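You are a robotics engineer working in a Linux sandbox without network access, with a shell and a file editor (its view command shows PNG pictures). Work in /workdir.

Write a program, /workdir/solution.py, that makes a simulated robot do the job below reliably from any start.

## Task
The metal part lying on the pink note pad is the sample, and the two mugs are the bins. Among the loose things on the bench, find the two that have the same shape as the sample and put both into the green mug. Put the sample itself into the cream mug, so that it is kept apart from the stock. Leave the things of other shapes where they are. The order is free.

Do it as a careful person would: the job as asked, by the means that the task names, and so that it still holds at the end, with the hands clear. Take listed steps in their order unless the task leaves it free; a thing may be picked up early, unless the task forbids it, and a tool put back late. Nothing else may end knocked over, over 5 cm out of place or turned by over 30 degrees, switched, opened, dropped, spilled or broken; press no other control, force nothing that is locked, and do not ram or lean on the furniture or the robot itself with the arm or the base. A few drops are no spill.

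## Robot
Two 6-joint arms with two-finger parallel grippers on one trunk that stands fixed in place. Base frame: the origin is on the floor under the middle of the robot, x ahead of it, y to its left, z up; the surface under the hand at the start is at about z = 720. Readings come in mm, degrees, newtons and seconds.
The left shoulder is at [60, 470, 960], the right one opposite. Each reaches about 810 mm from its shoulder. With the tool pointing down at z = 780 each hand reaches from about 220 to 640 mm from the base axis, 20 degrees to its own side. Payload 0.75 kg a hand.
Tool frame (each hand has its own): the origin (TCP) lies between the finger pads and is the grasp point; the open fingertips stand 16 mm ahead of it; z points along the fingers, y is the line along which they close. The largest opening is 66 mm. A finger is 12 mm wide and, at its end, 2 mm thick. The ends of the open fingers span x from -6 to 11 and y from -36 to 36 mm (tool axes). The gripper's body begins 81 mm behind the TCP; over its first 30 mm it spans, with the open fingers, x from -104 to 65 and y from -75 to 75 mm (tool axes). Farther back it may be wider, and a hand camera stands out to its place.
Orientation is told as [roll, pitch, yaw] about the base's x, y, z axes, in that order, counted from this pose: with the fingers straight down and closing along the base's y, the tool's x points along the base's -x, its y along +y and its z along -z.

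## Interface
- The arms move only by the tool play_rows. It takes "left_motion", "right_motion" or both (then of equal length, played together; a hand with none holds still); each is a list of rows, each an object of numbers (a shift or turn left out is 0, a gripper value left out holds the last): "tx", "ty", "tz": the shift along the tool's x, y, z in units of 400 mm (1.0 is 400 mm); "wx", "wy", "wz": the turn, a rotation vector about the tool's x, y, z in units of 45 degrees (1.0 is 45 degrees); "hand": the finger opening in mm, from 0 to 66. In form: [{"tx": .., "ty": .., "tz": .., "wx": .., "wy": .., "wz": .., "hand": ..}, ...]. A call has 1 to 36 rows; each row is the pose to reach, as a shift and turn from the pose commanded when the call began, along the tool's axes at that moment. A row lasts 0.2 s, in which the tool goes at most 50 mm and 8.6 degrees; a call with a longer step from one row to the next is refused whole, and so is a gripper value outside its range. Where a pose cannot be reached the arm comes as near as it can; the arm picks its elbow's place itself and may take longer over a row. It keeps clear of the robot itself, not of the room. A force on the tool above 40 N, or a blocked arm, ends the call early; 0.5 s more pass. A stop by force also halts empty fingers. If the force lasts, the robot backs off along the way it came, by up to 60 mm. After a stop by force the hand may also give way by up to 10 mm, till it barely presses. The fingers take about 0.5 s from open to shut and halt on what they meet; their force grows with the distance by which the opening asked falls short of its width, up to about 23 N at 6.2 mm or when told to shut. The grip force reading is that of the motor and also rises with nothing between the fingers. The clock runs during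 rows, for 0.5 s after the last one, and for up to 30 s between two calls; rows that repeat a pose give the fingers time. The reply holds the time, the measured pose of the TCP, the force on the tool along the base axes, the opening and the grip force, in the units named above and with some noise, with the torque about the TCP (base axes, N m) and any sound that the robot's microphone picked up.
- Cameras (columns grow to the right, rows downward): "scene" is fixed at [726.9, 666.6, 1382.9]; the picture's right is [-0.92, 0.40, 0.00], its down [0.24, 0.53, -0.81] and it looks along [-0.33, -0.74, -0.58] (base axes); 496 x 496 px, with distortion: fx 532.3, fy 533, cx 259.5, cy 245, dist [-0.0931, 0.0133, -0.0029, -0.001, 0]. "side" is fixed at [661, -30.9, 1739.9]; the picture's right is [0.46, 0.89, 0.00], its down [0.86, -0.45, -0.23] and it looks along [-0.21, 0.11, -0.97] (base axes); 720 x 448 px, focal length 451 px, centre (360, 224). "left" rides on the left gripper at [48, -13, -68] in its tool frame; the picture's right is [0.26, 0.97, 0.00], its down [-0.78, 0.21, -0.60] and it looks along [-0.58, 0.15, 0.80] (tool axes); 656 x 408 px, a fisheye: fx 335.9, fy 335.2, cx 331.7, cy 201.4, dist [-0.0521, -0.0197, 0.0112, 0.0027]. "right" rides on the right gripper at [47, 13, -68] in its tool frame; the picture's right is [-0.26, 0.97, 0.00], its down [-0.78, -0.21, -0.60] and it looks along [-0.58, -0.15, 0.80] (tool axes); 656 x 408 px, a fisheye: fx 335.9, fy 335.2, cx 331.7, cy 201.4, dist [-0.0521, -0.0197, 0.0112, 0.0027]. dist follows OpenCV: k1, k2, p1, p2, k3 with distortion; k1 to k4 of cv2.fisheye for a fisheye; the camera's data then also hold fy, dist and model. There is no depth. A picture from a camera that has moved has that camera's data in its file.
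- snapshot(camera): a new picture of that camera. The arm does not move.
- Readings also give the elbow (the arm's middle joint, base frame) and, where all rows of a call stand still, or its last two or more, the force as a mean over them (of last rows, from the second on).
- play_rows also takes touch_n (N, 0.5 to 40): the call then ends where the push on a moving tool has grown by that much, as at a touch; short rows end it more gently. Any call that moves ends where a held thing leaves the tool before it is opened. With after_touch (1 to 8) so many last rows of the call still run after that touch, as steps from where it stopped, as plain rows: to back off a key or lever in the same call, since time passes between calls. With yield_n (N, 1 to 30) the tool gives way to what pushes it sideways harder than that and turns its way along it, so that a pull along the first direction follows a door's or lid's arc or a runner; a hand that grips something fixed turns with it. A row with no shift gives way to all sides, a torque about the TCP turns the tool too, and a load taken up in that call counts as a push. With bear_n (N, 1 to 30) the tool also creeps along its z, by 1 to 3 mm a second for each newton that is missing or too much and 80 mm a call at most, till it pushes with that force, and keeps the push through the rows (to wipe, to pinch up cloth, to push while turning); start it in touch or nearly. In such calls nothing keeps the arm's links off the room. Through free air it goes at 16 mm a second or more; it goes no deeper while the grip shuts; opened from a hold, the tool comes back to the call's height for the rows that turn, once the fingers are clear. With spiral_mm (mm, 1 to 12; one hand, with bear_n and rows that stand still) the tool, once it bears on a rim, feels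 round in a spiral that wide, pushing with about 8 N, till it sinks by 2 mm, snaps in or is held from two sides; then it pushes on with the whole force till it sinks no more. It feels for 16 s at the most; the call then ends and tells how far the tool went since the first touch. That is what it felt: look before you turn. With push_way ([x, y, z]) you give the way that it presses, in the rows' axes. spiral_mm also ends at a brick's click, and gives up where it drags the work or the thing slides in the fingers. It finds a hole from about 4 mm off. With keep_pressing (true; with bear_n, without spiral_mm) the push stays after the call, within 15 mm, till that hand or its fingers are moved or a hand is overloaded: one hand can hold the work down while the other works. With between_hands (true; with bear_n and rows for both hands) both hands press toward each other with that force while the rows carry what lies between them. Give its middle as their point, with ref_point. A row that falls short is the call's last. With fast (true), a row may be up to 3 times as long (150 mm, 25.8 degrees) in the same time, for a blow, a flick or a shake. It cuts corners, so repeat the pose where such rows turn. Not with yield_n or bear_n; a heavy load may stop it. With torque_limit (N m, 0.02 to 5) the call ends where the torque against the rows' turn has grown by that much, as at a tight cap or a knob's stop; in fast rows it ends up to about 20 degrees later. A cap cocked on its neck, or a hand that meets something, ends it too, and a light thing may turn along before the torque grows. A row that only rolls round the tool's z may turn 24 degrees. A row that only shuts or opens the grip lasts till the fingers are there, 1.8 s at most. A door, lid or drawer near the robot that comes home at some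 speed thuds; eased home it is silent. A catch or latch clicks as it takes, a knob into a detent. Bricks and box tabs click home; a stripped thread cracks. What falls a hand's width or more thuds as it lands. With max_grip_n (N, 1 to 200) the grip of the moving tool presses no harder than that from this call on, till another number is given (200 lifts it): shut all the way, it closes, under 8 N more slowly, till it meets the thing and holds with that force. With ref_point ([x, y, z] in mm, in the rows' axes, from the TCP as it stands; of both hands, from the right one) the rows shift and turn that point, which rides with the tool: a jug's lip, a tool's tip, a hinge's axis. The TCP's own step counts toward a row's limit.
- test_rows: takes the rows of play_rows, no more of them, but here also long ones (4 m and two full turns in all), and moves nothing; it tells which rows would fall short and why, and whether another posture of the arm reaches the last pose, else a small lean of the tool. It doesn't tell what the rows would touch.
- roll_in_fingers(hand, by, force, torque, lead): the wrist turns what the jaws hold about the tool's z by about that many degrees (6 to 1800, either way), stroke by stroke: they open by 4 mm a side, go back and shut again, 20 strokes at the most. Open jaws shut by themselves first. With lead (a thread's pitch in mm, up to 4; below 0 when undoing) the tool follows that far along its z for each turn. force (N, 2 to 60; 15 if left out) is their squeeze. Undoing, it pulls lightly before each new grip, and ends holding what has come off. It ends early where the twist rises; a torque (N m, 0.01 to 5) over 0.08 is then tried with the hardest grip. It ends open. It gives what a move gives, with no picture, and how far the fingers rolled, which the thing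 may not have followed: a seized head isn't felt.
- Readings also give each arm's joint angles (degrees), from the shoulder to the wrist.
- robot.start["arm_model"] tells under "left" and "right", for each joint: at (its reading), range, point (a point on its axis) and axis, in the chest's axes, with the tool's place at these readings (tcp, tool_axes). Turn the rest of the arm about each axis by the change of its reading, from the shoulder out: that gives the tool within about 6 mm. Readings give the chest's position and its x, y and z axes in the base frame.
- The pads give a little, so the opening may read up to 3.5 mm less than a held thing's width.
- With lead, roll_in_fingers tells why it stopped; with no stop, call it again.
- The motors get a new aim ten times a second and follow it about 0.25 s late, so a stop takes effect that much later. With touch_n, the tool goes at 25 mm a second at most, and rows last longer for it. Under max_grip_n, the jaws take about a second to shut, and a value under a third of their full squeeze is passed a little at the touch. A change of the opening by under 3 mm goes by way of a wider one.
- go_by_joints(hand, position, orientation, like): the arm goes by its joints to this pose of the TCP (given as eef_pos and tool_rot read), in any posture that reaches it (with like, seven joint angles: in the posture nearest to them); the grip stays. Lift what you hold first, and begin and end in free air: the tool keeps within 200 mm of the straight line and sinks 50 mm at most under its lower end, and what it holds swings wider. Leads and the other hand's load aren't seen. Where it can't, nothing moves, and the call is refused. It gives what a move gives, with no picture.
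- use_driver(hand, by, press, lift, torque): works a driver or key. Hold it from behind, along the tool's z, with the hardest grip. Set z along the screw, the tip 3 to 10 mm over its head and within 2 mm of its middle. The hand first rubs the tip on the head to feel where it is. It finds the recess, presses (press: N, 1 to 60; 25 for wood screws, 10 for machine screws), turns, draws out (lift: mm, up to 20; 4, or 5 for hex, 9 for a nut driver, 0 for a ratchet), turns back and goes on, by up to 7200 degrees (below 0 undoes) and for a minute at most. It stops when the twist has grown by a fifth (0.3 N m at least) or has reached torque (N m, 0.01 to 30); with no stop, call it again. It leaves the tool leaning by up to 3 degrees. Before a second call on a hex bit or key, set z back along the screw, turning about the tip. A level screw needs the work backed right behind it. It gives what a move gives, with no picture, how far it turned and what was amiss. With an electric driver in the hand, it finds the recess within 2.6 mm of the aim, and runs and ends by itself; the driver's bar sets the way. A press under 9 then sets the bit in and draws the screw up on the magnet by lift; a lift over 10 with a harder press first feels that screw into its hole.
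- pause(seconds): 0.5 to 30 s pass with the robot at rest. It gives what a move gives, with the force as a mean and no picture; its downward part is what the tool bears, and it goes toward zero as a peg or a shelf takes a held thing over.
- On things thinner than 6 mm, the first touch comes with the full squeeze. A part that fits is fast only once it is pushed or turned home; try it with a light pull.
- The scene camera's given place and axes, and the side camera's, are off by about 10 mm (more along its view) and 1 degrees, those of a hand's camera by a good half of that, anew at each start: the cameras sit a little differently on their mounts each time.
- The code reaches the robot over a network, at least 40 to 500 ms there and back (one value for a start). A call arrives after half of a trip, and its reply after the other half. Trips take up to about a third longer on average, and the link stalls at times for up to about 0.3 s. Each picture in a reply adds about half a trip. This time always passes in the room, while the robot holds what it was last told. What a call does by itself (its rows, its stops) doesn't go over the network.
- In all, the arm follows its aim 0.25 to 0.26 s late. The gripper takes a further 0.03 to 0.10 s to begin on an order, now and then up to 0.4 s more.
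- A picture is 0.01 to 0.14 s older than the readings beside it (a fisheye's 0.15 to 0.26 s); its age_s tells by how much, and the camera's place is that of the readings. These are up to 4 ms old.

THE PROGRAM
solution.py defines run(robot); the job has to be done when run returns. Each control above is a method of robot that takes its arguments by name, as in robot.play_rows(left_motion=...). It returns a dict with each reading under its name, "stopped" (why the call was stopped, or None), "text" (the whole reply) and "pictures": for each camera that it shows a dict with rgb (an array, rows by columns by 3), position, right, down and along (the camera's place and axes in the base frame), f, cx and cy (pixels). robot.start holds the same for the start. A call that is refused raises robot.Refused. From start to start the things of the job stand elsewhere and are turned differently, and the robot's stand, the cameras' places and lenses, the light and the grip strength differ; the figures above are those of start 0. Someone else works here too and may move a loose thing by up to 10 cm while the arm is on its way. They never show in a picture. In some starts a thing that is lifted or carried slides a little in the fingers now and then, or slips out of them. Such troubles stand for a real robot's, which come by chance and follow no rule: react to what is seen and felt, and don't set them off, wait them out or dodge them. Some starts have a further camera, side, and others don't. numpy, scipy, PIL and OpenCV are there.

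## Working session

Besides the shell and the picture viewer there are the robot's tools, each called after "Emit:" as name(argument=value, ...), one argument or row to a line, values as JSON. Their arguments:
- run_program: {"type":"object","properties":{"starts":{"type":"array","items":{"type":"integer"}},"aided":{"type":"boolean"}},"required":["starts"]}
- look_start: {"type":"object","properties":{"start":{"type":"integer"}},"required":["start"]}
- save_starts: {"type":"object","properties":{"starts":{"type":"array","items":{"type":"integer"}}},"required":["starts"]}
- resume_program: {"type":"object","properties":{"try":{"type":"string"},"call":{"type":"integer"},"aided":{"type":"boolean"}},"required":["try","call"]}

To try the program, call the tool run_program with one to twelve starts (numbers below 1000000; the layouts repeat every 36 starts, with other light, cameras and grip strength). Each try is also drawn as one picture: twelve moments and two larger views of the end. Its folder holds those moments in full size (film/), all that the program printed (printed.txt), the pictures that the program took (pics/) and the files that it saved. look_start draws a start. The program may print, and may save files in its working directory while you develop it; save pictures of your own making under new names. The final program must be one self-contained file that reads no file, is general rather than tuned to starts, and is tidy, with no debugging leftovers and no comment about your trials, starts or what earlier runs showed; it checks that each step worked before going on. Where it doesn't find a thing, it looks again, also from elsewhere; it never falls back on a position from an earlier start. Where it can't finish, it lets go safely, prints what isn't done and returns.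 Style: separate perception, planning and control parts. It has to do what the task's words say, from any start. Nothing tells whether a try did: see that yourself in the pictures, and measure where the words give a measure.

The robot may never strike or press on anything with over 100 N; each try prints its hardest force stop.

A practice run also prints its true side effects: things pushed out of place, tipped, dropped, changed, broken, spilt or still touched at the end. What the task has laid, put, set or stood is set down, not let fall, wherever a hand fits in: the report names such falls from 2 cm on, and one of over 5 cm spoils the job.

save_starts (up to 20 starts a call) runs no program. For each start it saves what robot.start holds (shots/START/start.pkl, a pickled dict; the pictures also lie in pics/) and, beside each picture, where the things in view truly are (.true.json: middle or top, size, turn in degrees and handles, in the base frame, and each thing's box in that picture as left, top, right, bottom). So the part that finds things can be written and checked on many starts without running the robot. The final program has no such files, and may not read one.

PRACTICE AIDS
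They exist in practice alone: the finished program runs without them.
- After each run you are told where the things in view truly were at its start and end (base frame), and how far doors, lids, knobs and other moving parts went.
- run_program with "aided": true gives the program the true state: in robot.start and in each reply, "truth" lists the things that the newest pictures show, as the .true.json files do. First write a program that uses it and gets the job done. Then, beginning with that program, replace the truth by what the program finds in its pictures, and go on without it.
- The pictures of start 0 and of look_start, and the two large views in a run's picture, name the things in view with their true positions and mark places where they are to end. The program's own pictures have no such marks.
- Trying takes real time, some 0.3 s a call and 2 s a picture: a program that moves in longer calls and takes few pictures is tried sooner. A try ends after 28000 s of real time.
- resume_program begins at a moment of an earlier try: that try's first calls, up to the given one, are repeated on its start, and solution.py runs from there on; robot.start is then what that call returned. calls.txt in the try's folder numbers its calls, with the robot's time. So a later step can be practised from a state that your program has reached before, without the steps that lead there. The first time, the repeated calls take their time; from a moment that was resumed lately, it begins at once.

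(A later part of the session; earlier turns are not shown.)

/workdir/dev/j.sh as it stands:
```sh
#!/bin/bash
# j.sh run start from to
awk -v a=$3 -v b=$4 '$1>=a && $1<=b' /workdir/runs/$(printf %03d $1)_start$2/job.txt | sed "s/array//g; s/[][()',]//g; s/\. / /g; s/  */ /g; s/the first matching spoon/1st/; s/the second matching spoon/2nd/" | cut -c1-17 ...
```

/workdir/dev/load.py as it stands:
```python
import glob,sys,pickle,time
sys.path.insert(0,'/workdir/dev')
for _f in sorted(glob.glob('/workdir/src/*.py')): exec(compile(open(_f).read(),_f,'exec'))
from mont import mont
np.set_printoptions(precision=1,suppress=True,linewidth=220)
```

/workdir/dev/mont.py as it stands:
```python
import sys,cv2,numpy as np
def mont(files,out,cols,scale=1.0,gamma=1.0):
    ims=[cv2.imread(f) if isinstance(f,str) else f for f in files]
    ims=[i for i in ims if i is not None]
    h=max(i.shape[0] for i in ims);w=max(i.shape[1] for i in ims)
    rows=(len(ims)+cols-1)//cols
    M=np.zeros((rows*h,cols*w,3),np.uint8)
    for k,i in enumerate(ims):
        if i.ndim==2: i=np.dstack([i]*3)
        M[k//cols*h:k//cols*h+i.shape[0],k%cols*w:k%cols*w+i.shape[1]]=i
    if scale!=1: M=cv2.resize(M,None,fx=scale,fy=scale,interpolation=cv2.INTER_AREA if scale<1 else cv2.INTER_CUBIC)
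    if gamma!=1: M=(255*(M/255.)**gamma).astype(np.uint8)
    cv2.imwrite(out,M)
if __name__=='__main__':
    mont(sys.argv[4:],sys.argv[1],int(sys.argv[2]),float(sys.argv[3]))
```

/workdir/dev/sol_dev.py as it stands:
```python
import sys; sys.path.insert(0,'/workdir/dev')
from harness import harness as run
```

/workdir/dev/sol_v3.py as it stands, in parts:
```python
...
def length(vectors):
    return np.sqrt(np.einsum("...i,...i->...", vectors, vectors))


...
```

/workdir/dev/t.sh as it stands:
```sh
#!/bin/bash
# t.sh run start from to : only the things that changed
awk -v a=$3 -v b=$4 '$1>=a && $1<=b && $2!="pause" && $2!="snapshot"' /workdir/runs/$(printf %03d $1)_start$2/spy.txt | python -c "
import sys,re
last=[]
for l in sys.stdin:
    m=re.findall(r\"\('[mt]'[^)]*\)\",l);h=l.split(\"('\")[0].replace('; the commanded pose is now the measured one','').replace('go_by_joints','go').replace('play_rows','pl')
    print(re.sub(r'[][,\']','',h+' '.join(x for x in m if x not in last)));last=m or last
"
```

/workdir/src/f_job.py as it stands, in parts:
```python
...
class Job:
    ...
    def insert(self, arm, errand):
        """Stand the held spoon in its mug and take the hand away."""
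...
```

Emit:
run_program(
  starts=[1025,1026,1027,1028,1029,1030,1031,1032,1033],
)

```text
start 1025: the program ran to its end; ended at 362 s after 260 calls; force stops 0; side effects: none; picture: runs/035_start1025/film.png
truly, at the start (base frame, mm): teaspoon middle [323.0, 164.0, 727.0], turned 164.0 degrees; mug middle [489.0, 137.0, 767.0], turned -86.0 degrees; teaspoon middle [316.0, -97.0, 727.0], turned -75.0 degrees; teaspoon middle [395.0, -220.0, 736.0], turned -90.0 degrees; mug middle [592.0, -85.0, 767.0], turned 158.0 degrees; pencil middle [260.0, 100.0, 724.0], turned -5.0 degrees; room key middle [315.0, 20.0, 721.0], turned -90.0 degrees; marker pen middle [300.0, 290.0, 729.0], turned -10.0 degrees; usb stick middle [245.0, -170.0, 724.0], turned -90.0 degrees; sticky notes middle [395.0, -220.0, 725.0], turned -90.0 degrees; front left coiled white cable wide plug middle [606.0, 189.0, 735.0], turned 36.0 degrees; coiled ivory cable small plug middle [618.0, 104.0, 732.0], turned -163.0 degrees; front left coiled white cable middle [626.0, 188.0, 727.0]; front left coiled white cable small plug middle [630.0, 211.0, 734.0], turned 56.0 degrees; coiled ivory cable middle [637.0, 126.0, 727.0]; coiled ivory cable wide plug middle [658.0, 121.0, 735.0], turned -150.0 degrees
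truly, at the end (base frame, mm): teaspoon middle [509.0, 155.0, 790.0], turned -180.0 degrees; mug middle [489.0, 137.0, 767.0], turned -86.0 degrees; teaspoon middle [496.0, 160.0, 785.0], turned -170.0 degrees; teaspoon middle [621.0, -76.0, 790.0], turned -130.0 degrees; mug middle [592.0, -85.0, 767.0], turned 158.0 degrees; marker pen middle [300.0, 290.0, 729.0], turned -10.0 degrees; sticky notes middle [400.0, -219.0, 725.0], turned -91.0 degrees
truly, parts that move: right lamp switch turns from -7 (shut) to 7 (open) degrees: 7 at the start, 7 to 7 on the way, 7 at the end; left lamp switch turns from -7 (shut) to 7 (open) degrees: -7 at the start, -7 to -7 on the way, -7 at the end
Setback: the right arm stopped: stopped (right hand): the held thing left the tool; the commanded pose is now the measured one.
Setback: the right fingers stand 1.6 mm apart, which is no spoon's handle.
Done: the sample into the cream mug.
Done: the first matching spoon into the green mug.
Done: the second matching spoon into the green mug.

start 1026: the program ran to its end; ended at 404 s after 259 calls; force stops 0; side effects: none; picture: runs/035_start1026/film.png
truly, at the start (base frame, mm): teaspoon middle [235.0, 186.0, 727.0], turned 47.0 degrees; mug middle [453.0, 224.0, 767.0], turned -71.0 degrees; teaspoon middle [232.0, -46.0, 727.0], turned -52.0 degrees; teaspoon middle [395.0, -220.0, 736.0], turned -90.0 degrees; mug middle [502.0, -80.0, 767.0], turned 71.0 degrees; usb stick middle [245.0, -170.0, 724.0], turned -90.0 degrees; room key middle [315.0, 20.0, 721.0], turned -90.0 degrees; pencil middle [260.0, 100.0, 724.0], turned -5.0 degrees; marker pen middle [300.0, 290.0, 729.0], turned -10.0 degrees; sticky notes middle [395.0, -220.0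, 725.0], turned -90.0 degrees; front left coiled white cable wide plug middle [606.0, 189.0, 735.0], turned 36.0 degrees
truly, at the end (base frame, mm): teaspoon middle [451.0, 222.0, 789.0], turned 121.0 degrees; mug middle [453.0, 224.0, 767.0], turned -71.0 degrees; teaspoon middle [470.0, 246.0, 792.0], turned -158.0 degrees; teaspoon middle [510.0, -79.0, 792.0], turned -126.0 degrees; mug middle [502.0, -80.0, 767.0], turned 71.0 degrees; marker pen middle [300.0, 290.0, 729.0], turned -10.0 degrees; sticky notes middle [401.0, -218.0, 725.0], turned -91.0 degrees
truly, parts that move: right lamp switch turns from -7 (shut) to 7 (open) degrees: 7 at the start, 7 to 7 on the way, 7 at the end; left lamp switch turns from -7 (shut) to 7 (open) degrees: -7 at the start, -7 to -7 on the way, -7 at the end
Done: the sample into the cream mug.
Done: the first matching spoon into the green mug.
Done: the second matching spoon into the green mug.

start 1027: the program ran to its end; ended at 436 s after 298 calls; force stops 0; side effects: none; picture: runs/035_start1027/film.png
truly, at the start (base frame, mm): teaspoon middle [226.0, 240.0, 727.0], turned 10.0 degrees; mug middle [475.0, 244.0, 767.0], turned -125.0 degrees; teaspoon middle [367.0, -8.0, 727.0], turned 81.0 degrees; teaspoon middle [395.0, -170.0, 736.0], turned -90.0 degrees; mug middle [535.0, -25.0, 767.0], turned 66.0 degrees; sticky notes middle [395.0, -170.0, 725.0], turned -90.0 degrees; usb stick middle [245.0, -120.0, 724.0], turned -90.0 degrees; pencil middle [260.0, 150.0, 724.0], turned -5.0 degrees; room key middle [315.0, 70.0, 721.0], turned -90.0 degrees; marker pen middle [300.0, 340.0, 729.0], turned -10.0 degrees; front left coiled white cable wide plug middle [606.0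, 239.0, 735.0], turned 36.0 degrees; coiled ivory cable small plug middle [618.0, 154.0, 732.0], turned -163.0 degrees; front left coiled white cable middle [626.0, 238.0, 727.0]; front left coiled white cable small plug middle [630.0, 261.0, 734.0], turned 56.0 degrees; coiled ivory cable middle [637.0, 176.0, 727.0]; coiled ivory cable wide plug middle [658.0, 171.0, 735.0], turned -150.0 degrees
truly, at the end (base frame, mm): teaspoon middle [500.0, 262.0, 787.0], turned 160.0 degrees; mug middle [475.0, 244.0, 767.0], turned -125.0 degrees; teaspoon middle [495.0, 244.0, 789.0], turned 123.0 degrees; teaspoon middle [537.0, -21.0, 791.0], turned -120.0 degrees; mug middle [535.0, -25.0, 767.0], turned 66.0 degrees; marker pen middle [300.0, 340.0, 729.0], turned -10.0 degrees; right white pillow middle [630.0, -606.0, 794.0]
truly, parts that move: right lamp switch turns from -7 (shut) to 7 (open) degrees: 7 at the start, 7 to 7 on the way, 7 at the end; left lamp switch turns from -7 (shut) to 7 (open) degrees: -7 at the start, -7 to -7 on the way, -7 at the end
Setback: the right fingers stand 0.0 mm apart, which is no spoon's handle.
While recovering: the right arm stopped: stopped in row 1 (right hand): the held thing left the tool; the commanded pose is now the measured one.
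Done: the sample into the cream mug.
Done: the first matching spoon into the green mug.
Done: the second matching spoon into the green mug.

start 1028: the program ran to its end; ended at 291 s after 204 calls; force stops 0; side effects: none; picture: runs/035_start1028/film.png
truly, at the start (base frame, mm): teaspoon middle [367.0, 190.0, 727.0], turned 157.0 degrees; mug middle [548.0, 81.0, 767.0], turned -127.0 degrees; teaspoon middle [268.0, -29.0, 727.0], turned 71.0 degrees; teaspoon middle [445.0, -220.0, 736.0], turned -90.0 degrees; mug middle [607.0, -137.0, 767.0], turned -122.0 degrees; usb stick middle [295.0, -170.0, 724.0], turned -90.0 degrees; pencil middle [310.0, 100.0, 724.0], turned -5.0 degrees; sticky notes middle [445.0, -220.0, 725.0], turned -90.0 degrees; marker pen middle [350.0, 290.0, 729.0], turned -10.0 degrees; room key middle [365.0, 20.0, 721.0], turned -90.0 degrees
truly, at the end (base frame, mm): teaspoon middle [567.0, 91.0, 785.0], turned 131.0 degrees; mug middle [548.0, 81.0, 767.0], turned -127.0 degrees; teaspoon middle [565.0, 75.0, 790.0], turned 108.0 degrees; teaspoon middle [623.0, -104.0, 790.0], turned -115.0 degrees; mug middle [607.0, -137.0, 767.0], turned -122.0 degrees; marker pen middle [350.0, 290.0, 729.0], turned -10.0 degrees
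truly, parts that move: left bench drawer slides from 0 (shut) to 360 (open) mm: 0 at the start, 0 to 0 on the way, 0 at the end; right bench drawer slides from 0 (shut) to 360 (open) mm: 0 at the start, 0 to 0 on the way, 0 at the end; right lamp switch turns from -7 (shut) to 7 (open) degrees: 7 at the start, 7 to 7 on the way, 7 at the end
Done: the sample into the cream mug.
Done: the first matching spoon into the green mug.
Done: the second matching spoon into the green mug.

start 1029: the program ran to its end; ended at 350 s after 241 calls; force stops 0; side effects: none; picture: runs/035_start1029/film.png
truly, at the start (base frame, mm): teaspoon middle [232.0, 235.0, 727.0], turned 19.0 degrees; mug middle [466.0, 227.0, 767.0], turned 112.0 degrees; teaspoon middle [368.0, -6.0, 727.0], turned -86.0 degrees; teaspoon middle [395.0, -170.0, 736.0], turned -90.0 degrees; mug middle [473.0, -2.0, 767.0], turned 78.0 degrees; sticky notes middle [395.0, -170.0, 725.0], turned -90.0 degrees; usb stick middle [245.0, -120.0, 724.0], turned -90.0 degrees; room key middle [315.0, 70.0, 721.0], turned -90.0 degrees; pencil middle [260.0, 150.0, 724.0], turned -5.0 degrees; marker pen middle [300.0, 340.0, 729.0], turned -10.0 degrees
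truly, at the end (base frame, mm): teaspoon middle [491.0, 212.0, 789.0], turned 172.0 degrees; mug middle [466.0, 227.0, 767.0], turned 112.0 degrees; teaspoon middle [497.0, 204.0, 792.0], turned 158.0 degrees; teaspoon middle [480.0, 0.0, 791.0], turned -126.0 degrees; mug middle [473.0, -2.0, 767.0], turned 78.0 degrees; marker pen middle [300.0, 340.0, 729.0], turned -10.0 degrees; right white pillow middle [630.0, -606.0, 794.0]
truly, parts that move: right lamp switch turns from -7 (shut) to 7 (open) degrees: 7 at the start, 7 to 7 on the way, 7 at the end; left lamp switch turns from -7 (shut) to 7 (open) degrees: -7 at the start, -7 to -7 on the way, -7 at the end
Done: the sample into the cream mug.
Done: the first matching spoon into the green mug.
Done: the second matching spoon into the green mug.

start 1030: the program ran to its end; ended at 521 s after 318 calls; force stops 0; side effects: none; picture: runs/035_start1030/film.png
truly, at the start (base frame, mm): teaspoon middle [235.0, 167.0, 727.0], turned 8.0 degrees; mug middle [485.0, 137.0, 767.0], turned 30.0 degrees; teaspoon middle [255.0, -59.0, 727.0], turned -1.0 degrees; teaspoon middle [395.0, -220.0, 736.0], turned -90.0 degrees; mug middle [589.0, -107.0, 767.0], turned 35.0 degrees; pencil middle [260.0, 100.0, 724.0], turned -5.0 degrees; room key middle [315.0, 20.0, 721.0], turned -90.0 degrees; marker pen middle [300.0, 290.0, 729.0], turned -10.0 degrees; usb stick middle [245.0, -170.0, 724.0], turned -90.0 degrees; sticky notes middle [395.0, -220.0, 725.0], turned -90.0 degrees; front left coiled white cable wide plug middle [606.0, 189.0, 735.0], turned 36.0 degrees; coiled ivory cable small plug middle [618.0, 104.0, 732.0], turned -163.0 degrees; front left coiled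 white cable middle [626.0, 188.0, 727.0]; front left coiled white cable small plug middle [630.0, 211.0, 734.0], turned 56.0 degrees; coiled ivory cable middle [637.0, 126.0, 727.0]; coiled ivory cable wide plug middle [658.0, 121.0, 735.0], turned -150.0 degrees
truly, at the end (base frame, mm): teaspoon middle [473.0, 108.0, 789.0], turned 117.0 degrees; mug middle [485.0, 137.0, 767.0], turned 30.0 degrees; teaspoon middle [491.0, 125.0, 791.0], turned 157.0 degrees; teaspoon middle [586.0, -98.0, 791.0], turned -132.0 degrees; mug middle [589.0, -107.0, 767.0], turned 35.0 degrees; marker pen middle [300.0, 290.0, 729.0], turned -10.0 degrees; sticky notes middle [403.0, -218.0, 725.0], turned -92.0 degrees
truly, parts that move: right lamp switch turns from -7 (shut) to 7 (open) degrees: 7 at the start, 7 to 7 on the way, 7 at the end; left lamp switch turns from -7 (shut) to 7 (open) degrees: -7 at the start, -7 to -7 on the way, -7 at the end
Setback: 3 things look like the sample.
Done: the sample into the cream mug.
Done: the first matching spoon into the green mug.
Done: the second matching spoon into the green mug.

start 1031: the program ran to its end; ended at 305 s after 202 calls; force stops 0; side effects: none; picture: runs/035_start1031/film.png
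truly, at the start (base frame, mm): teaspoon middle [292.0, 271.0, 727.0], turned 175.0 degrees; mug middle [453.0, 321.0, 767.0], turned -125.0 degrees; teaspoon middle [342.0, 55.0, 727.0], turned -4.0 degrees; teaspoon middle [395.0, -120.0, 736.0], turned -90.0 degrees; mug middle [483.0, 100.0, 767.0], turned 109.0 degrees; sticky notes middle [395.0, -120.0, 725.0], turned -90.0 degrees; usb stick middle [245.0, -70.0, 724.0], turned -90.0 degrees; room key middle [315.0, 120.0, 721.0], turned -90.0 degrees; marker pen middle [300.0, 390.0, 729.0], turned -10.0 degrees; front left coiled white cable wide plug middle [606.0, 289.0, 735.0], turned 36.0 degrees; pencil middle [260.0, 200.0, 724.0], turned -5.0 degrees; front left coiled white cable small plug middle [630.0, 311.0, 734.0], turned 56.0 degrees; front left coiled white cable middle [626.0, 288.0, 727.0]; back left coiled white cable small plug middle [666.0, 308.0, 737.0], turned 152.0 degrees; coiled ivory cable small plug middle [618.0, 204.0, 732.0], turned -163.0 degrees; back left coiled white cable wide plug middle [684.0, 284.0, 734.0], turned 130.0 degrees
truly, at the end (base frame, mm): teaspoon middle [477.0, 341.0, 786.0], turned 156.0 degrees; mug middle [453.0, 321.0, 767.0], turned -125.0 degrees; teaspoon middle [469.0, 318.0, 789.0], turned 111.0 degrees; teaspoon middle [500.0, 103.0, 791.0], turned -116.0 degrees; mug middle [483.0, 100.0, 767.0], turned 109.0 degrees; marker pen middle [300.0, 390.0, 729.0], turned -10.0 degrees; right white pillow middle [630.0, -556.0, 794.0]
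truly, parts that move: right lamp switch turns from -7 (shut) to 7 (open) degrees: 7 at the start, 7 to 7 on the way, 7 at the end
Done: the sample into the cream mug.
Done: the first matching spoon into the green mug.
Done: the second matching spoon into the green mug.

start 1032: the program ran to its end; ended at 313 s after 210 calls; force stops 0; side effects: none; picture: runs/035_start1032/film.png
truly, at the start (base frame, mm): teaspoon middle [285.0, 189.0, 727.0], turned 8.0 degrees; mug middle [512.0, 188.0, 767.0], turned 152.0 degrees; teaspoon middle [247.0, 2.0, 727.0], turned -76.0 degrees; teaspoon middle [445.0, -220.0, 736.0], turned -90.0 degrees; mug middle [604.0, -86.0, 767.0], turned 167.0 degrees; usb stick middle [295.0, -170.0, 724.0], turned -90.0 degrees; pencil middle [310.0, 100.0, 724.0], turned -5.0 degrees; sticky notes middle [445.0, -220.0, 725.0], turned -90.0 degrees; room key middle [365.0, 20.0, 721.0], turned -90.0 degrees; marker pen middle [350.0, 290.0, 729.0], turned -10.0 degrees
truly, at the end (base frame, mm): teaspoon middle [533.0, 163.0, 791.0], turned 133.0 degrees; mug middle [516.0, 197.0, 767.0], turned 137.0 degrees; teaspoon middle [550.0, 180.0, 791.0], turned 165.0 degrees; teaspoon middle [635.0, -71.0, 792.0], turned -132.0 degrees; mug middle [604.0, -86.0, 767.0], turned 167.0 degrees; marker pen middle [350.0, 290.0, 729.0], turned -10.0 degrees; sticky notes middle [448.0, -219.0, 725.0], turned -90.0 degrees
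truly, parts that move: left bench drawer slides from 0 (shut) to 360 (open) mm: 0 at the start, 0 to 0 on the way, 0 at the end; right bench drawer slides from 0 (shut) to 360 (open) mm: 0 at the start, 0 to 0 on the way, 0 at the end; right lamp switch turns from -7 (shut) to 7 (open) degrees: 7 at the start, 7 to 7 on the way, 7 at the end
Done: the sample into the cream mug.
Done: the first matching spoon into the green mug.
Done: the second matching spoon into the green mug.

start 1033: the program ran to its end; ended at 374 s after 208 calls; force stops 0; side effects: none; picture: runs/035_start1033/film.png
truly, at the start (base frame, mm): teaspoon middle [328.0, 258.0, 727.0], turned 6.0 degrees; mug middle [499.0, 160.0, 767.0], turned 129.0 degrees; teaspoon middle [303.0, -17.0, 727.0], turned -157.0 degrees; teaspoon middle [395.0, -170.0, 736.0], turned -90.0 degrees; mug middle [551.0, -23.0, 767.0], turned -102.0 degrees; usb stick middle [245.0, -120.0, 724.0], turned -90.0 degrees; room key middle [315.0, 70.0, 721.0], turned -90.0 degrees; sticky notes middle [395.0, -170.0, 725.0], turned -90.0 degrees; pencil middle [260.0, 150.0, 724.0], turned -5.0 degrees; marker pen middle [300.0, 340.0, 729.0], turned -10.0 degrees
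truly, at the end (base frame, mm): teaspoon middle [516.0, 125.0, 791.0], turned 110.0 degrees; mug middle [499.0, 160.0, 767.0], turned 129.0 degrees; teaspoon middle [527.0, 150.0, 788.0], turned 164.0 degrees; teaspoon middle [560.0, 16.0, 791.0], turned -106.0 degrees; mug middle [551.0, -23.0, 767.0], turned -102.0 degrees; marker pen middle [300.0, 340.0, 729.0], turned -10.0 degrees; right white pillow middle [630.0, -606.0, 794.0]
truly, parts that move: right lamp switch turns from -7 (shut) to 7 (open) degrees: 7 at the start, 7 to 7 on the way, 7 at the end; left lamp switch turns from -7 (shut) to 7 (open) degrees: -7 at the start, -7 to -7 on the way, -7 at the end
Done: the sample into the cream mug.
Done: the first matching spoon into the green mug.
Done: the second matching spoon into the green mug.
```

```bash
cd /workdir; cp dev/sol_dev.py solution.py
```

```text
(no output)
```

Emit:
run_program(
  starts=[1030,1032],
  aided=true,
)

```text
start 1030: the program ran to its end; ended at 450 s after 280 calls; force stops 0; side effects: none; picture: runs/036_start1030/film.png
truly, at the start (base frame, mm): teaspoon middle [235.0, 167.0, 727.0], turned 8.0 degrees; mug middle [485.0, 137.0, 767.0], turned 30.0 degrees; teaspoon middle [255.0, -59.0, 727.0], turned -1.0 degrees; teaspoon middle [395.0, -220.0, 736.0], turned -90.0 degrees; mug middle [589.0, -107.0, 767.0], turned 35.0 degrees; pencil middle [260.0, 100.0, 724.0], turned -5.0 degrees; room key middle [315.0, 20.0, 721.0], turned -90.0 degrees; marker pen middle [300.0, 290.0, 729.0], turned -10.0 degrees; usb stick middle [245.0, -170.0, 724.0], turned -90.0 degrees; sticky notes middle [395.0, -220.0, 725.0], turned -90.0 degrees; front left coiled white cable wide plug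 middle [606.0, 189.0, 735.0], turned 36.0 degrees; coiled ivory cable small plug middle [618.0, 104.0, 732.0], turned -163.0 degrees; front left coiled white cable middle [626.0, 188.0, 727.0]; front left coiled white cable small plug middle [630.0, 211.0, 734.0], turned 56.0 degrees; coiled ivory cable middle [637.0, 126.0, 727.0]; coiled ivory cable wide plug middle [658.0, 121.0, 735.0], turned -150.0 degrees
truly, at the end (base frame, mm): teaspoon middle [487.0, 122.0, 789.0], turned 177.0 degrees; mug middle [485.0, 137.0, 767.0], turned 30.0 degrees; teaspoon middle [492.0, 130.0, 792.0], turned -169.0 degrees; teaspoon middle [587.0, -99.0, 791.0], turned -129.0 degrees; mug middle [589.0, -107.0, 767.0], turned 35.0 degrees; marker pen middle [300.0, 290.0, 729.0], turned -10.0 degrees; sticky notes middle [404.0, -217.0, 725.0], turned -92.0 degrees
truly, parts that move: right lamp switch turns from -7 (shut) to 7 (open) degrees: 7 at the start, 7 to 7 on the way, 7 at the end; left lamp switch turns from -7 (shut) to 7 (open) degrees: -7 at the start, -7 to -7 on the way, -7 at the end
119 the first matching spoon is no longer under the hand.

start 1032: the program ran to its end; ended at 332 s after 228 calls; force stops 0; side effects: none; picture: runs/036_start1032/film.png
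truly, at the start (base frame, mm): teaspoon middle [285.0, 189.0, 727.0], turned 8.0 degrees; mug middle [512.0, 188.0, 767.0], turned 152.0 degrees; teaspoon middle [247.0, 2.0, 727.0], turned -76.0 degrees; teaspoon middle [445.0, -220.0, 736.0], turned -90.0 degrees; mug middle [604.0, -86.0, 767.0], turned 167.0 degrees; usb stick middle [295.0, -170.0, 724.0], turned -90.0 degrees; pencil middle [310.0, 100.0, 724.0], turned -5.0 degrees; sticky notes middle [445.0, -220.0, 725.0], turned -90.0 degrees; room key middle [365.0, 20.0, 721.0], turned -90.0 degrees; marker pen middle [350.0, 290.0, 729.0], turned -10.0 degrees
truly, at the end (base frame, mm): teaspoon middle [529.0, 160.0, 789.0], turned 119.0 degrees; mug middle [512.0, 188.0, 767.0], turned 152.0 degrees; teaspoon middle [550.0, 178.0, 791.0], turned 173.0 degrees; teaspoon middle [629.0, -70.0, 790.0], turned -123.0 degrees; mug middle [604.0, -86.0, 767.0], turned 168.0 degrees; marker pen middle [350.0, 290.0, 729.0], turned -10.0 degrees; sticky notes middle [447.0, -220.0, 725.0], turned -91.0 degrees
truly, parts that move: left bench drawer slides from 0 (shut) to 360 (open) mm: 0 at the start, 0 to 0 on the way, 0 at the end; right bench drawer slides from 0 (shut) to 360 (open) mm: 0 at the start, 0 to 0 on the way, 0 at the end; right lamp switch turns from -7 (shut) to 7 (open) degrees: 7 at the start, 7 to 7 on the way, 7 at the end
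```

```bash
cd /workdir; cp dev/sol_v3.py solution.py; cd dev; ./j.sh 36 1030 0 60; ./t.sh 36 1032 2 300 | grep "(m" | cut -c1-200; awk 'NR>=100 {printf "%s:%s ", $1,substr($4,1,2)}' ../runs/035_start1032/calls.txt
```

```text
 0 __init__ None
 59 bundle 35 90 51 61 107 72 76 56 53 0 52 54 64 99 54 49 85 52
 59 find_mugs 0-17 cream 570 -111 814 36 green 463 131 814 30
 59 find_spoons 0-17 252 -58 726 y1 p00.54 230 167 727 y8 p00.50 393 -217 735 y-89 p30.36
 59 plan the sample 2.3 r d47 z0.0 t10 r-0 
2 go left 3.7  454.7 404.5 1010.2 3.5 -0.6 5.2 65.9 (t 285 189 727 8 0) (m 512 188 767 152 0) (t 247 2 727 -76 0) (t 445 -220 736 -90 1) (m 604 -86 767 167 0)
90 pl right 129.4  607.2 -92.9 828.6 -9.7 -5.9 7.0 22.3 (t 629 -70 790 -123 66) (m 604 -86 767 168 0)
100:go 101:pa 102:sn 103:go 104:pa 105:sn 106:go 107:go 108:go 109:pa 110:sn 111:go 112:pa 113:sn 114:pl 115:go 116:go 117:go 118:pa 119:sn 120:pl 121:pl 122:pl 123:pl 124:pl 125:pl 126:go 127:go 128:go 129:go 130:go 131:go 132:go 133:go 134:go 135:go 136:go 137:pa 138:sn 139:pl 140:pa 141:sn 142:go 143:pl 144:pa 145:sn 146:pl 147:pl 148:pl 149:pl 150:go 151:go 152:go 153:pa 154:sn 155:go 156:pa 157:sn 158:go 159:pa 160:sn 161:go 162:pa 163:sn 164:go 165:pa 166:sn 167:pl 168:go 169:pa 170:sn 171:pl 172:pl 173:pl 174:pl 175:pl 176:pl 177:go 178:go 179:go 180:go 181:go 182:go 183:go 184:pa 185:sn 186:pl 187:pa 188:sn 189:go 190:pl 191:pa 192:sn 193:pl 194:pl 195:pl 196:pl 197:go 198:go 199:go 200:pa 201:sn 202:go 203:go 204:pa 205:sn 206:go 207:pa 208:sn 209:go 210:go 
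```

```bash
cd /workdir/runs/035_start1032; ls film; awk 'NR%10==0 && NR>90{printf "%s:%s ", $1,$2}' calls.txt; python - <<'E'
import sys;sys.path.insert(0,'/workdir/dev')
import glob,cv2,numpy as np
from mont import mont
N=[int(l.split()[0]) for l in open('calls.txt') if 'snapshot' in l]
P=sorted(glob.glob('pics/*.png'));P=P[len(P)-len(N):];ims=[]
for n,p in zip(N,P):
    if n>=110:
        im=cv2.imread(p);im=(255*(im/255.)**.6).astype(np.uint8);cv2.putText(im,str(n)+p[8:10],(60,45),0,1.4,(0,255,255),3);ims.append(im)
mont(ims,'/tmp/m.png',5,.42)
E
```

```text
00_0s.png
01_18s.png
02_36s.png
03_53s.png
04_96s.png
05_114s.png
06_140s.png
07_167s.png
08_197s.png
09_232s.png
10_274s.png
11_313s.png
100:149.4 110:161.7 120:175.2 130:191.1 140:204.4 150:224.7 160:236.3 170:248.6 180:264.8 190:280.7 200:299.7 210:313.1 
```

View /tmp/m.png

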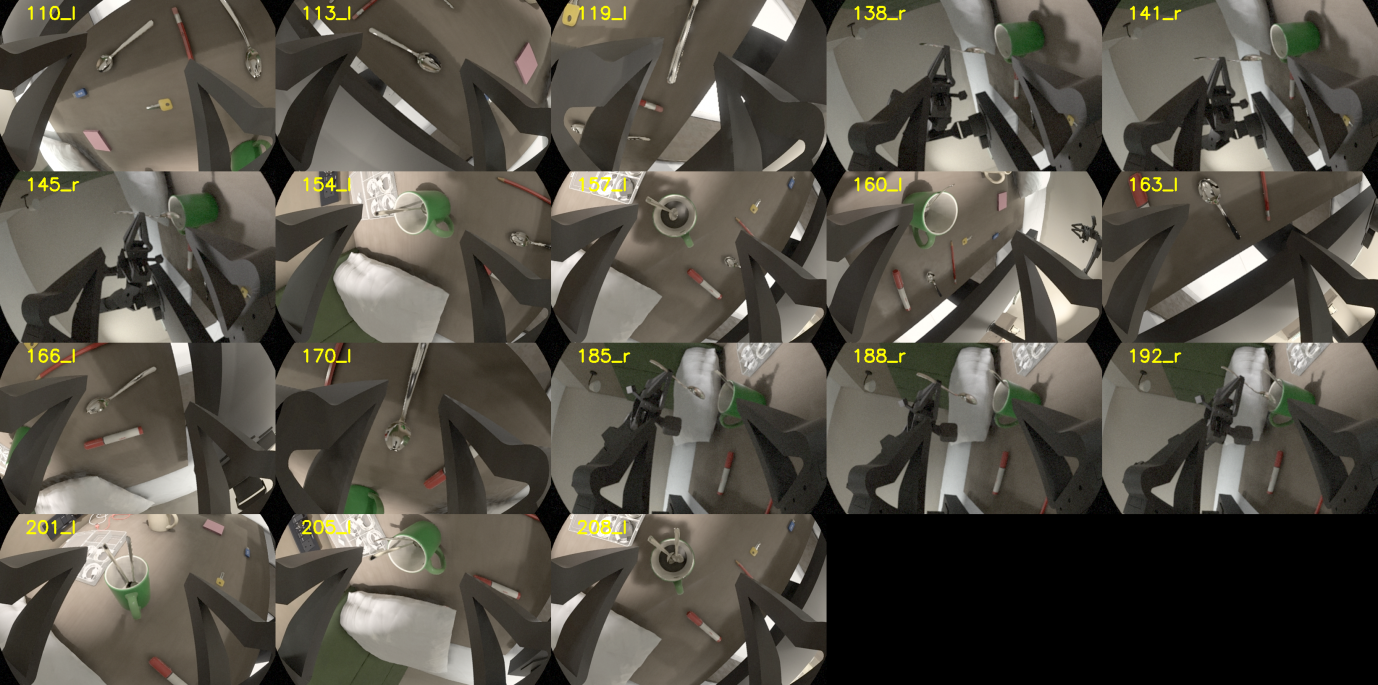

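```bash
cd /workdir; cat > solution.py <<'E'
import pickle
def run(robot):
    s=robot.start
    print({k:v for k,v in s.items() if k.startswith('left_') and 'torque' not in k or k=='stopped'})
    for c in ('scene','side','left','right'):
        try: robot.snapshot(camera=c)
        except Exception as e: pass
E
cp solution.py dev/sol_peek.py
```

```text
(no output)
```

Emit:
resume_program(
  try="035_start1032",
  call=193,
)

```text
start 1032: the program ran to its end; ended at 288 s after 4 calls; force stops 0; side effects: teaspoon is still touched; picture: runs/037_start1032/film.png
truly, at the start (base frame, mm): teaspoon middle [285.0, 189.0, 727.0], turned 8.0 degrees; mug middle [512.0, 188.0, 767.0], turned 152.0 degrees; teaspoon middle [247.0, 2.0, 727.0], turned -76.0 degrees; teaspoon middle [445.0, -220.0, 736.0], turned -90.0 degrees; mug middle [604.0, -86.0, 767.0], turned 167.0 degrees; usb stick middle [295.0, -170.0, 724.0], turned -90.0 degrees; pencil middle [310.0, 100.0, 724.0], turned -5.0 degrees; sticky notes middle [445.0, -220.0, 725.0], turned -90.0 degrees; room key middle [365.0, 20.0, 721.0], turned -90.0 degrees; marker pen middle [350.0, 290.0, 729.0], turned -10.0 degrees
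truly, at the end (base frame, mm): teaspoon middle [526.0, 169.0, 819.0], turned 126.0 degrees; mug middle [516.0, 197.0, 767.0], turned 137.0 degrees; teaspoon middle [550.0, 180.0, 791.0], turned 165.0 degrees; teaspoon middle [635.0, -71.0, 792.0], turned -132.0 degrees; mug middle [604.0, -86.0, 767.0], turned 167.0 degrees; front left coiled white cable wide plug middle [656.0, 189.0, 735.0], turned 36.0 degrees; front left coiled white cable middle [676.0, 188.0, 727.0]; coiled ivory cable small plug middle [668.0, 104.0, 732.0], turned -163.0 degrees; front left coiled white cable small plug middle [680.0, 211.0, 734.0], turned 56.0 degrees; room key middle [365.0, 20.0, 721.0], turned -90.0 degrees; coiled ivory cable middle [687.0, 126.0, 727.0]; coiled ivory cable wide plug middle [708.0, 121.0, 735.0], turned -150.0 degrees; back left coiled white cable small plug middle [716.0, 208.0, 737.0], turned 152.0 degrees; clear organiser box middle [717.0, 131.0, 733.0], turned -78.0 degrees; pencil middle [310.0, 100.0, 724.0], turned -5.0 degrees; back left coiled white cable wide plug middle [734.0, 184.0, 734.0], turned 130.0 degrees
truly, parts that move: right lamp switch turns from -7 (shut) to 7 (open) degrees: 7 at the start, 7 to 7 on the way, 7 at the end
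{'stopped': None, 'left_eef_pos': [541.4, 181.6, 851.2], 'left_tool_rot': [20.5, 76.3, 151.3], 'left_force': [-10.3, 4.1, 7.1], 'left_gripper_width': 6.4, 'left_gripper_force': 28.5, 'left_joint angles': [21.5, 38.8, 0.0, 111.7, 144.2, 52.1, 22.0], 'left_elbow': [277.9, 383.8, 1156.0]}
```

```bash
cd /workdir; python dev/mont.py /tmp/m.png 2 0.9 runs/037_start1032/pics/*.png; python -c "
import cv2,numpy as np
i=cv2.imread('/tmp/m.png');cv2.imwrite('/tmp/m.png',(255*(i/255.)**.6).astype(np.uint8))"
```

```text
(no output)
```

View /tmp/m.png

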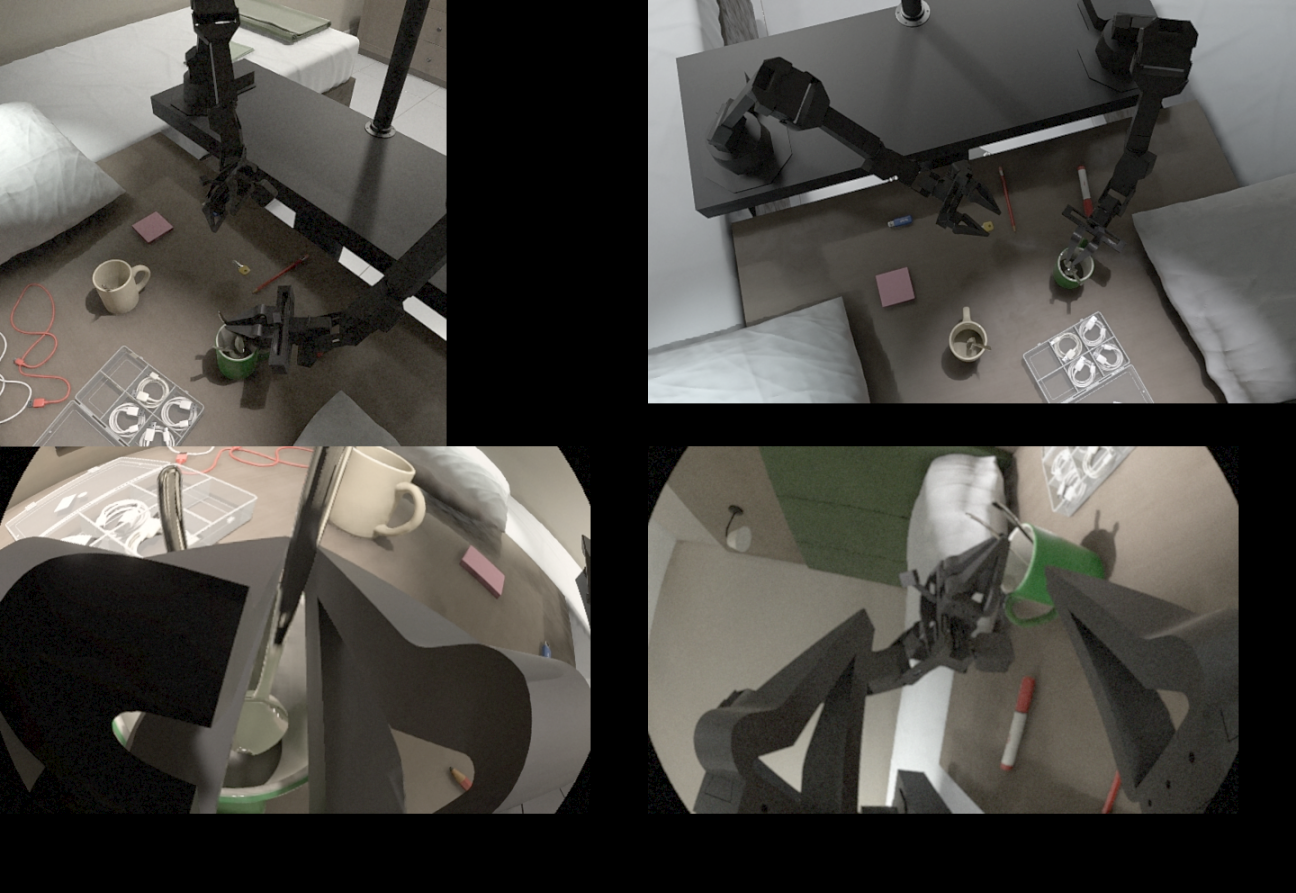

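Emit:
resume_program(
  try="035_start1032",
  call=176,
)

```text
start 1032: the program ran to its end; ended at 259 s after 4 calls; force stops 0; side effects: teaspoon is still touched; picture: runs/038_start1032/film.png
truly, at the start (base frame, mm): teaspoon middle [285.0, 189.0, 727.0], turned 8.0 degrees; mug middle [512.0, 188.0, 767.0], turned 152.0 degrees; teaspoon middle [247.0, 2.0, 727.0], turned -76.0 degrees; teaspoon middle [445.0, -220.0, 736.0], turned -90.0 degrees; mug middle [604.0, -86.0, 767.0], turned 167.0 degrees; usb stick middle [295.0, -170.0, 724.0], turned -90.0 degrees; pencil middle [310.0, 100.0, 724.0], turned -5.0 degrees; sticky notes middle [445.0, -220.0, 725.0], turned -90.0 degrees; room key middle [365.0, 20.0, 721.0], turned -90.0 degrees; marker pen middle [350.0, 290.0, 729.0], turned -10.0 degrees
truly, at the end (base frame, mm): teaspoon middle [285.0, 189.0, 783.0], turned 8.0 degrees; mug middle [512.0, 188.0, 767.0], turned 152.0 degrees; teaspoon middle [550.0, 180.0, 791.0], turned 178.0 degrees; teaspoon middle [635.0, -71.0, 792.0], turned -132.0 degrees; mug middle [604.0, -86.0, 767.0], turned 167.0 degrees; pencil middle [310.0, 100.0, 724.0], turned -5.0 degrees; marker pen middle [350.0, 290.0, 729.0], turned -10.0 degrees; room key middle [365.0, 20.0, 721.0], turned -90.0 degrees; usb stick middle [295.0, -170.0, 724.0], turned -90.0 degrees; front left coiled white cable wide plug middle [656.0, 189.0, 735.0], turned 36.0 degrees; coiled ivory cable small plug middle [668.0, 104.0, 732.0], turned -163.0 degrees; front left coiled white cable middle [676.0, 188.0, 727.0]; front left coiled white cable small plug middle [680.0, 211.0, 734.0], turned 56.0 degrees; coiled ivory cable middle [687.0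, 126.0, 727.0]; sticky notes middle [448.0, -219.0, 725.0], turned -90.0 degrees
truly, parts that move: right lamp switch turns from -7 (shut) to 7 (open) degrees: 7 at the start, 7 to 7 on the way, 7 at the end
{'stopped': None, 'left_eef_pos': [264.8, 189.5, 792.7], 'left_tool_rot': [0.5, 2.5, 15.2], 'left_force': [0.9, -0.3, -9.4], 'left_gripper_width': 6.4, 'left_gripper_force': 28.5, 'left_joint angles': [52.6, 20.0, 0.0, 119.8, 3.2, 41.6, 65.3], 'left_elbow': [155.9, 343.8, 1222.0]}
```

Emit:
resume_program(
  try="035_start1032",
  call=178,
)

```text
start 1032: the program ran to its end; ended at 262 s after 4 calls; force stops 0; side effects: teaspoon is still touched; picture: runs/039_start1032/film.png
truly, at the start (base frame, mm): teaspoon middle [285.0, 189.0, 727.0], turned 8.0 degrees; mug middle [512.0, 188.0, 767.0], turned 152.0 degrees; teaspoon middle [247.0, 2.0, 727.0], turned -76.0 degrees; teaspoon middle [445.0, -220.0, 736.0], turned -90.0 degrees; mug middle [604.0, -86.0, 767.0], turned 167.0 degrees; usb stick middle [295.0, -170.0, 724.0], turned -90.0 degrees; pencil middle [310.0, 100.0, 724.0], turned -5.0 degrees; sticky notes middle [445.0, -220.0, 725.0], turned -90.0 degrees; room key middle [365.0, 20.0, 721.0], turned -90.0 degrees; marker pen middle [350.0, 290.0, 729.0], turned -10.0 degrees
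truly, at the end (base frame, mm): teaspoon middle [424.0, 191.0, 787.0], turned 48.0 degrees; mug middle [516.0, 197.0, 767.0], turned 137.0 degrees; teaspoon middle [550.0, 180.0, 791.0], turned 165.0 degrees; teaspoon middle [635.0, -71.0, 792.0], turned -132.0 degrees; mug middle [604.0, -86.0, 767.0], turned 167.0 degrees; marker pen middle [350.0, 290.0, 729.0], turned -10.0 degrees; pencil middle [310.0, 100.0, 724.0], turned -5.0 degrees; room key middle [365.0, 20.0, 721.0], turned -90.0 degrees; front left coiled white cable wide plug middle [656.0, 189.0, 735.0], turned 36.0 degrees; front left coiled white cable middle [676.0, 188.0, 727.0]; coiled ivory cable small plug middle [668.0, 104.0, 732.0], turned -163.0 degrees; front left coiled white cable small plug middle [680.0, 211.0, 734.0], turned 56.0 degrees; coiled ivory cable middle [687.0, 126.0, 727.0]; coiled ivory cable wide plug middle [708.0, 121.0, 735.0], turned -150.0 degrees; back left coiled white cable small plug middle [716.0, 208.0, 737.0], turned 152.0 degrees; clear organiser box middle [717.0, 131.0, 733.0], turned -78.0 degrees
{'stopped': None, 'left_eef_pos': [410.3, 178.2, 797.5], 'left_tool_rot': [1.8, 2.6, 54.7], 'left_force': [-13.6, 10.2, 1.1], 'left_gripper_width': 6.4, 'left_gripper_force': 28.5, 'left_joint angles': [38.6, 34.5, 0.0, 91.5, 3.3, 55.6, 91.3], 'left_elbow': [230.9, 332.8, 1173.0]}
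```

```bash
cd /workdir; cp dev/sol_v3.py solution.py; cd dev; sed -n 40,60p tr.py; cat > ears.py <<'E'
from tr import *
E=[]
for f in sorted(glob.glob('../runs/*/data.pkl')):
    if int(f[8:11])<19: continue
    d=pickle.load(open(f,'rb'))
    for c in d['calls']:
        if c[0]=='find_mugs':
            T=[t for i in c[1] for t in d['log'][i]['truth'] or [] if t['name']=='mug'][::-1]
            for m in c[3].values():
                t=min(T[:2],key=lambda t:length((t['centre']-m.rim)[:2]));e=(m.ear-t['yaw']+180)%360-180
                E.append((abs(e),f[8:-9],c[1][0],len(c[1]),m.colour,int(m.ear),t['yaw']))
for k in(3,):
  for sel in (lambda e:e[3]==3,lambda e:e[3]>3):
    a=np.array([e[0] for e in E if sel(e)]);print(len(a),np.percentile(a,[50,90,99]),(a>15).sum())
for e in E:
    if e[0]>15: print(e)
pickle.dump(E,open('ears.pkl','wb'))
E
python ears.py
```

```text
        s.dir=f'/workdir/runs/{r}/';s.d=pickle.load(open(s.dir+'data.pkl','rb'));s.M={k:ArmModel(s.d['start'],k) for k in SIDES};s.L=s.d['log'];s.calls=s.d['calls']
        for k in SIDES: s.M[k].mount,s.M[k].errors=s.d['cal'][k]
    def view(s,i):
        l=s.L[i];return View(dict(l['pic'],rgb=cv2.imdecode(l['png'],1)),s.M[l['side']],l['joints'],l['width'])
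    def views(s,I): return [s.view(i) for i in I]
def postures_along(stops, count):
    return np.vstack([np.linspace(first, last, count) for first, last in zip(stops, stops[1:])])
365 [  2.  84. 165.] 50
228 [ 1.   3.3 80.4] 4
(np.float64(47.0), '019_start109', 24, 3, 'cream', 324, 11.0)
(np.float64(98.0), '020_start28', 56, 3, 'green', 255, -7.0)
(np.float64(84.0), '020_start35', 162, 3, 'cream', 219, 135.0)
(np.float64(84.0), '020_start35', 218, 3, 'cream', 219, 135.0)
(np.float64(145.0), '020_start35', 218, 3, 'green', 216, 1.0)
(np.float64(84.0), '020_start35', 330, 3, 'cream', 219, 135.0)
(np.float64(148.0), '020_start35', 330, 3, 'green', 213, 1.0)
(np.float64(84.0), '020_start35', 386, 3, 'cream', 219, 135.0)
(np.float64(145.0), '020_start35', 386, 3, 'green', 216, 1.0)
(np.float64(84.0), '020_start35', 445, 3, 'cream', 219, 135.0)
(np.float64(148.0), '020_start35', 445, 3, 'green', 213, 1.0)
(np.float64(84.0), '020_start35', 501, 3, 'cream', 219, 135.0)
(np.float64(145.0), '020_start35', 557, 3, 'green', 216, 1.0)
(np.float64(84.0), '020_start35', 613, 3, 'cream', 219, 135.0)
(np.float64(87.0), '020_start35', 669, 3, 'cream', 222, 135.0)
(np.float64(145.0), '020_start35', 669, 3, 'green', 216, 1.0)
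(np.float64(84.0), '020_start35', 725, 3, 'cream', 219, 135.0)
(np.float64(84.0), '020_start35', 781, 3, 'cream', 219, 135.0)
(np.float64(116.0), '021_start111', 24, 3, 'green', 312, 68.0)
(np.float64(161.0), '021_start111', 33, 3, 'green', 267, 68.0)
(np.float64(148.0), '021_start114', 45, 3, 'green', 291, 79.0)
(np.float64(146.0), '021_start117', 36, 3, 'cream', 24, -122.0)
(np.float64(111.0), '022_start120', 36, 3, 'cream', 69, -42.0)
(np.float64(111.0), '022_start120', 45, 3, 'cream', 69, -42.0)
(np.float64(102.0), '022_start122', 0, 18, 'cream', 84, -18.0)
(np.float64(86.0), '022_start122', 24, 3, 'green', 258, 172.0)
(np.float64(177.0), '022_start123', 24, 3, 'green', 318, 135.0)
(np.float64(44.0), '022_start124', 33, 3, 'cream', 267, -137.0)
(np.float64(55.0), '022_start124', 33, 3, 'green', 342, -73.0)
(np.float64(167.0), '024_start130', 18, 18, 'cream', 228, 35.0)
(np.float64(155.0), '024_start132', 42, 3, 'green', 357, 152.0)
(np.float64(125.0), '024_start134', 63, 3, 'green', 18, -107.0)
(np.float64(165.0), '025_start133', 36, 3, 'cream', 63, -102.0)
(np.float64(93.0), '025_start133', 45, 3, 'cream', 351, -102.0)
(np.float64(132.0), '025_start138', 42, 3, 'green', 357, -135.0)
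(np.float64(165.0), '025_start139', 46, 3, 'cream', 168, -27.0)
(np.float64(89.0), '025_start143', 47, 3, 'green', 90, 1.0)
(np.float64(50.0), '026_start145', 24, 3, 'cream', 321, 11.0)
(np.float64(67.0), '026_start20', 42, 3, 'green', 300, -127.0)
(np.float64(149.0), '027_start154', 42, 3, 'green', 309, 160.0)
(np.float64(24.0), '027_start155', 48, 3, 'green', 0, -24.0)
(np.float64(174.0), '027_start156', 33, 3, 'cream', 132, -42.0)
(np.float64(114.0), '027_start156', 42, 3, 'cream', 72, -42.0)
(np.float64(42.0), '028_start158', 42, 3, 'cream', 24, -18.0)
(np.float64(24.0), '028_start159', 24, 3, 'green', 159, 135.0)
(np.float64(55.0), '028_start160', 48, 3, 'green', 342, -73.0)
(np.float64(68.0), '028_start163', 41, 3, 'green', 303, -125.0)
(np.float64(22.0), '034_start1018', 0, 18, 'cream', 45, 23.0)
(np.float64(152.0), '034_start1018', 42, 3, 'green', 312, 160.0)
(np.float64(174.0), '034_start1020', 33, 3, 'cream', 132, -42.0)
(np.float64(147.0), '034_start1020', 42, 3, 'cream', 105, -42.0)
(np.float64(114.0), '034_start1022', 0, 18, 'cream', 96, -18.0)
(np.float64(143.0), '034_start1022', 42, 3, 'green', 315, 172.0)
(np.float64(158.0), '036_start1032', 45, 3, 'green', 354, 152.0)
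```

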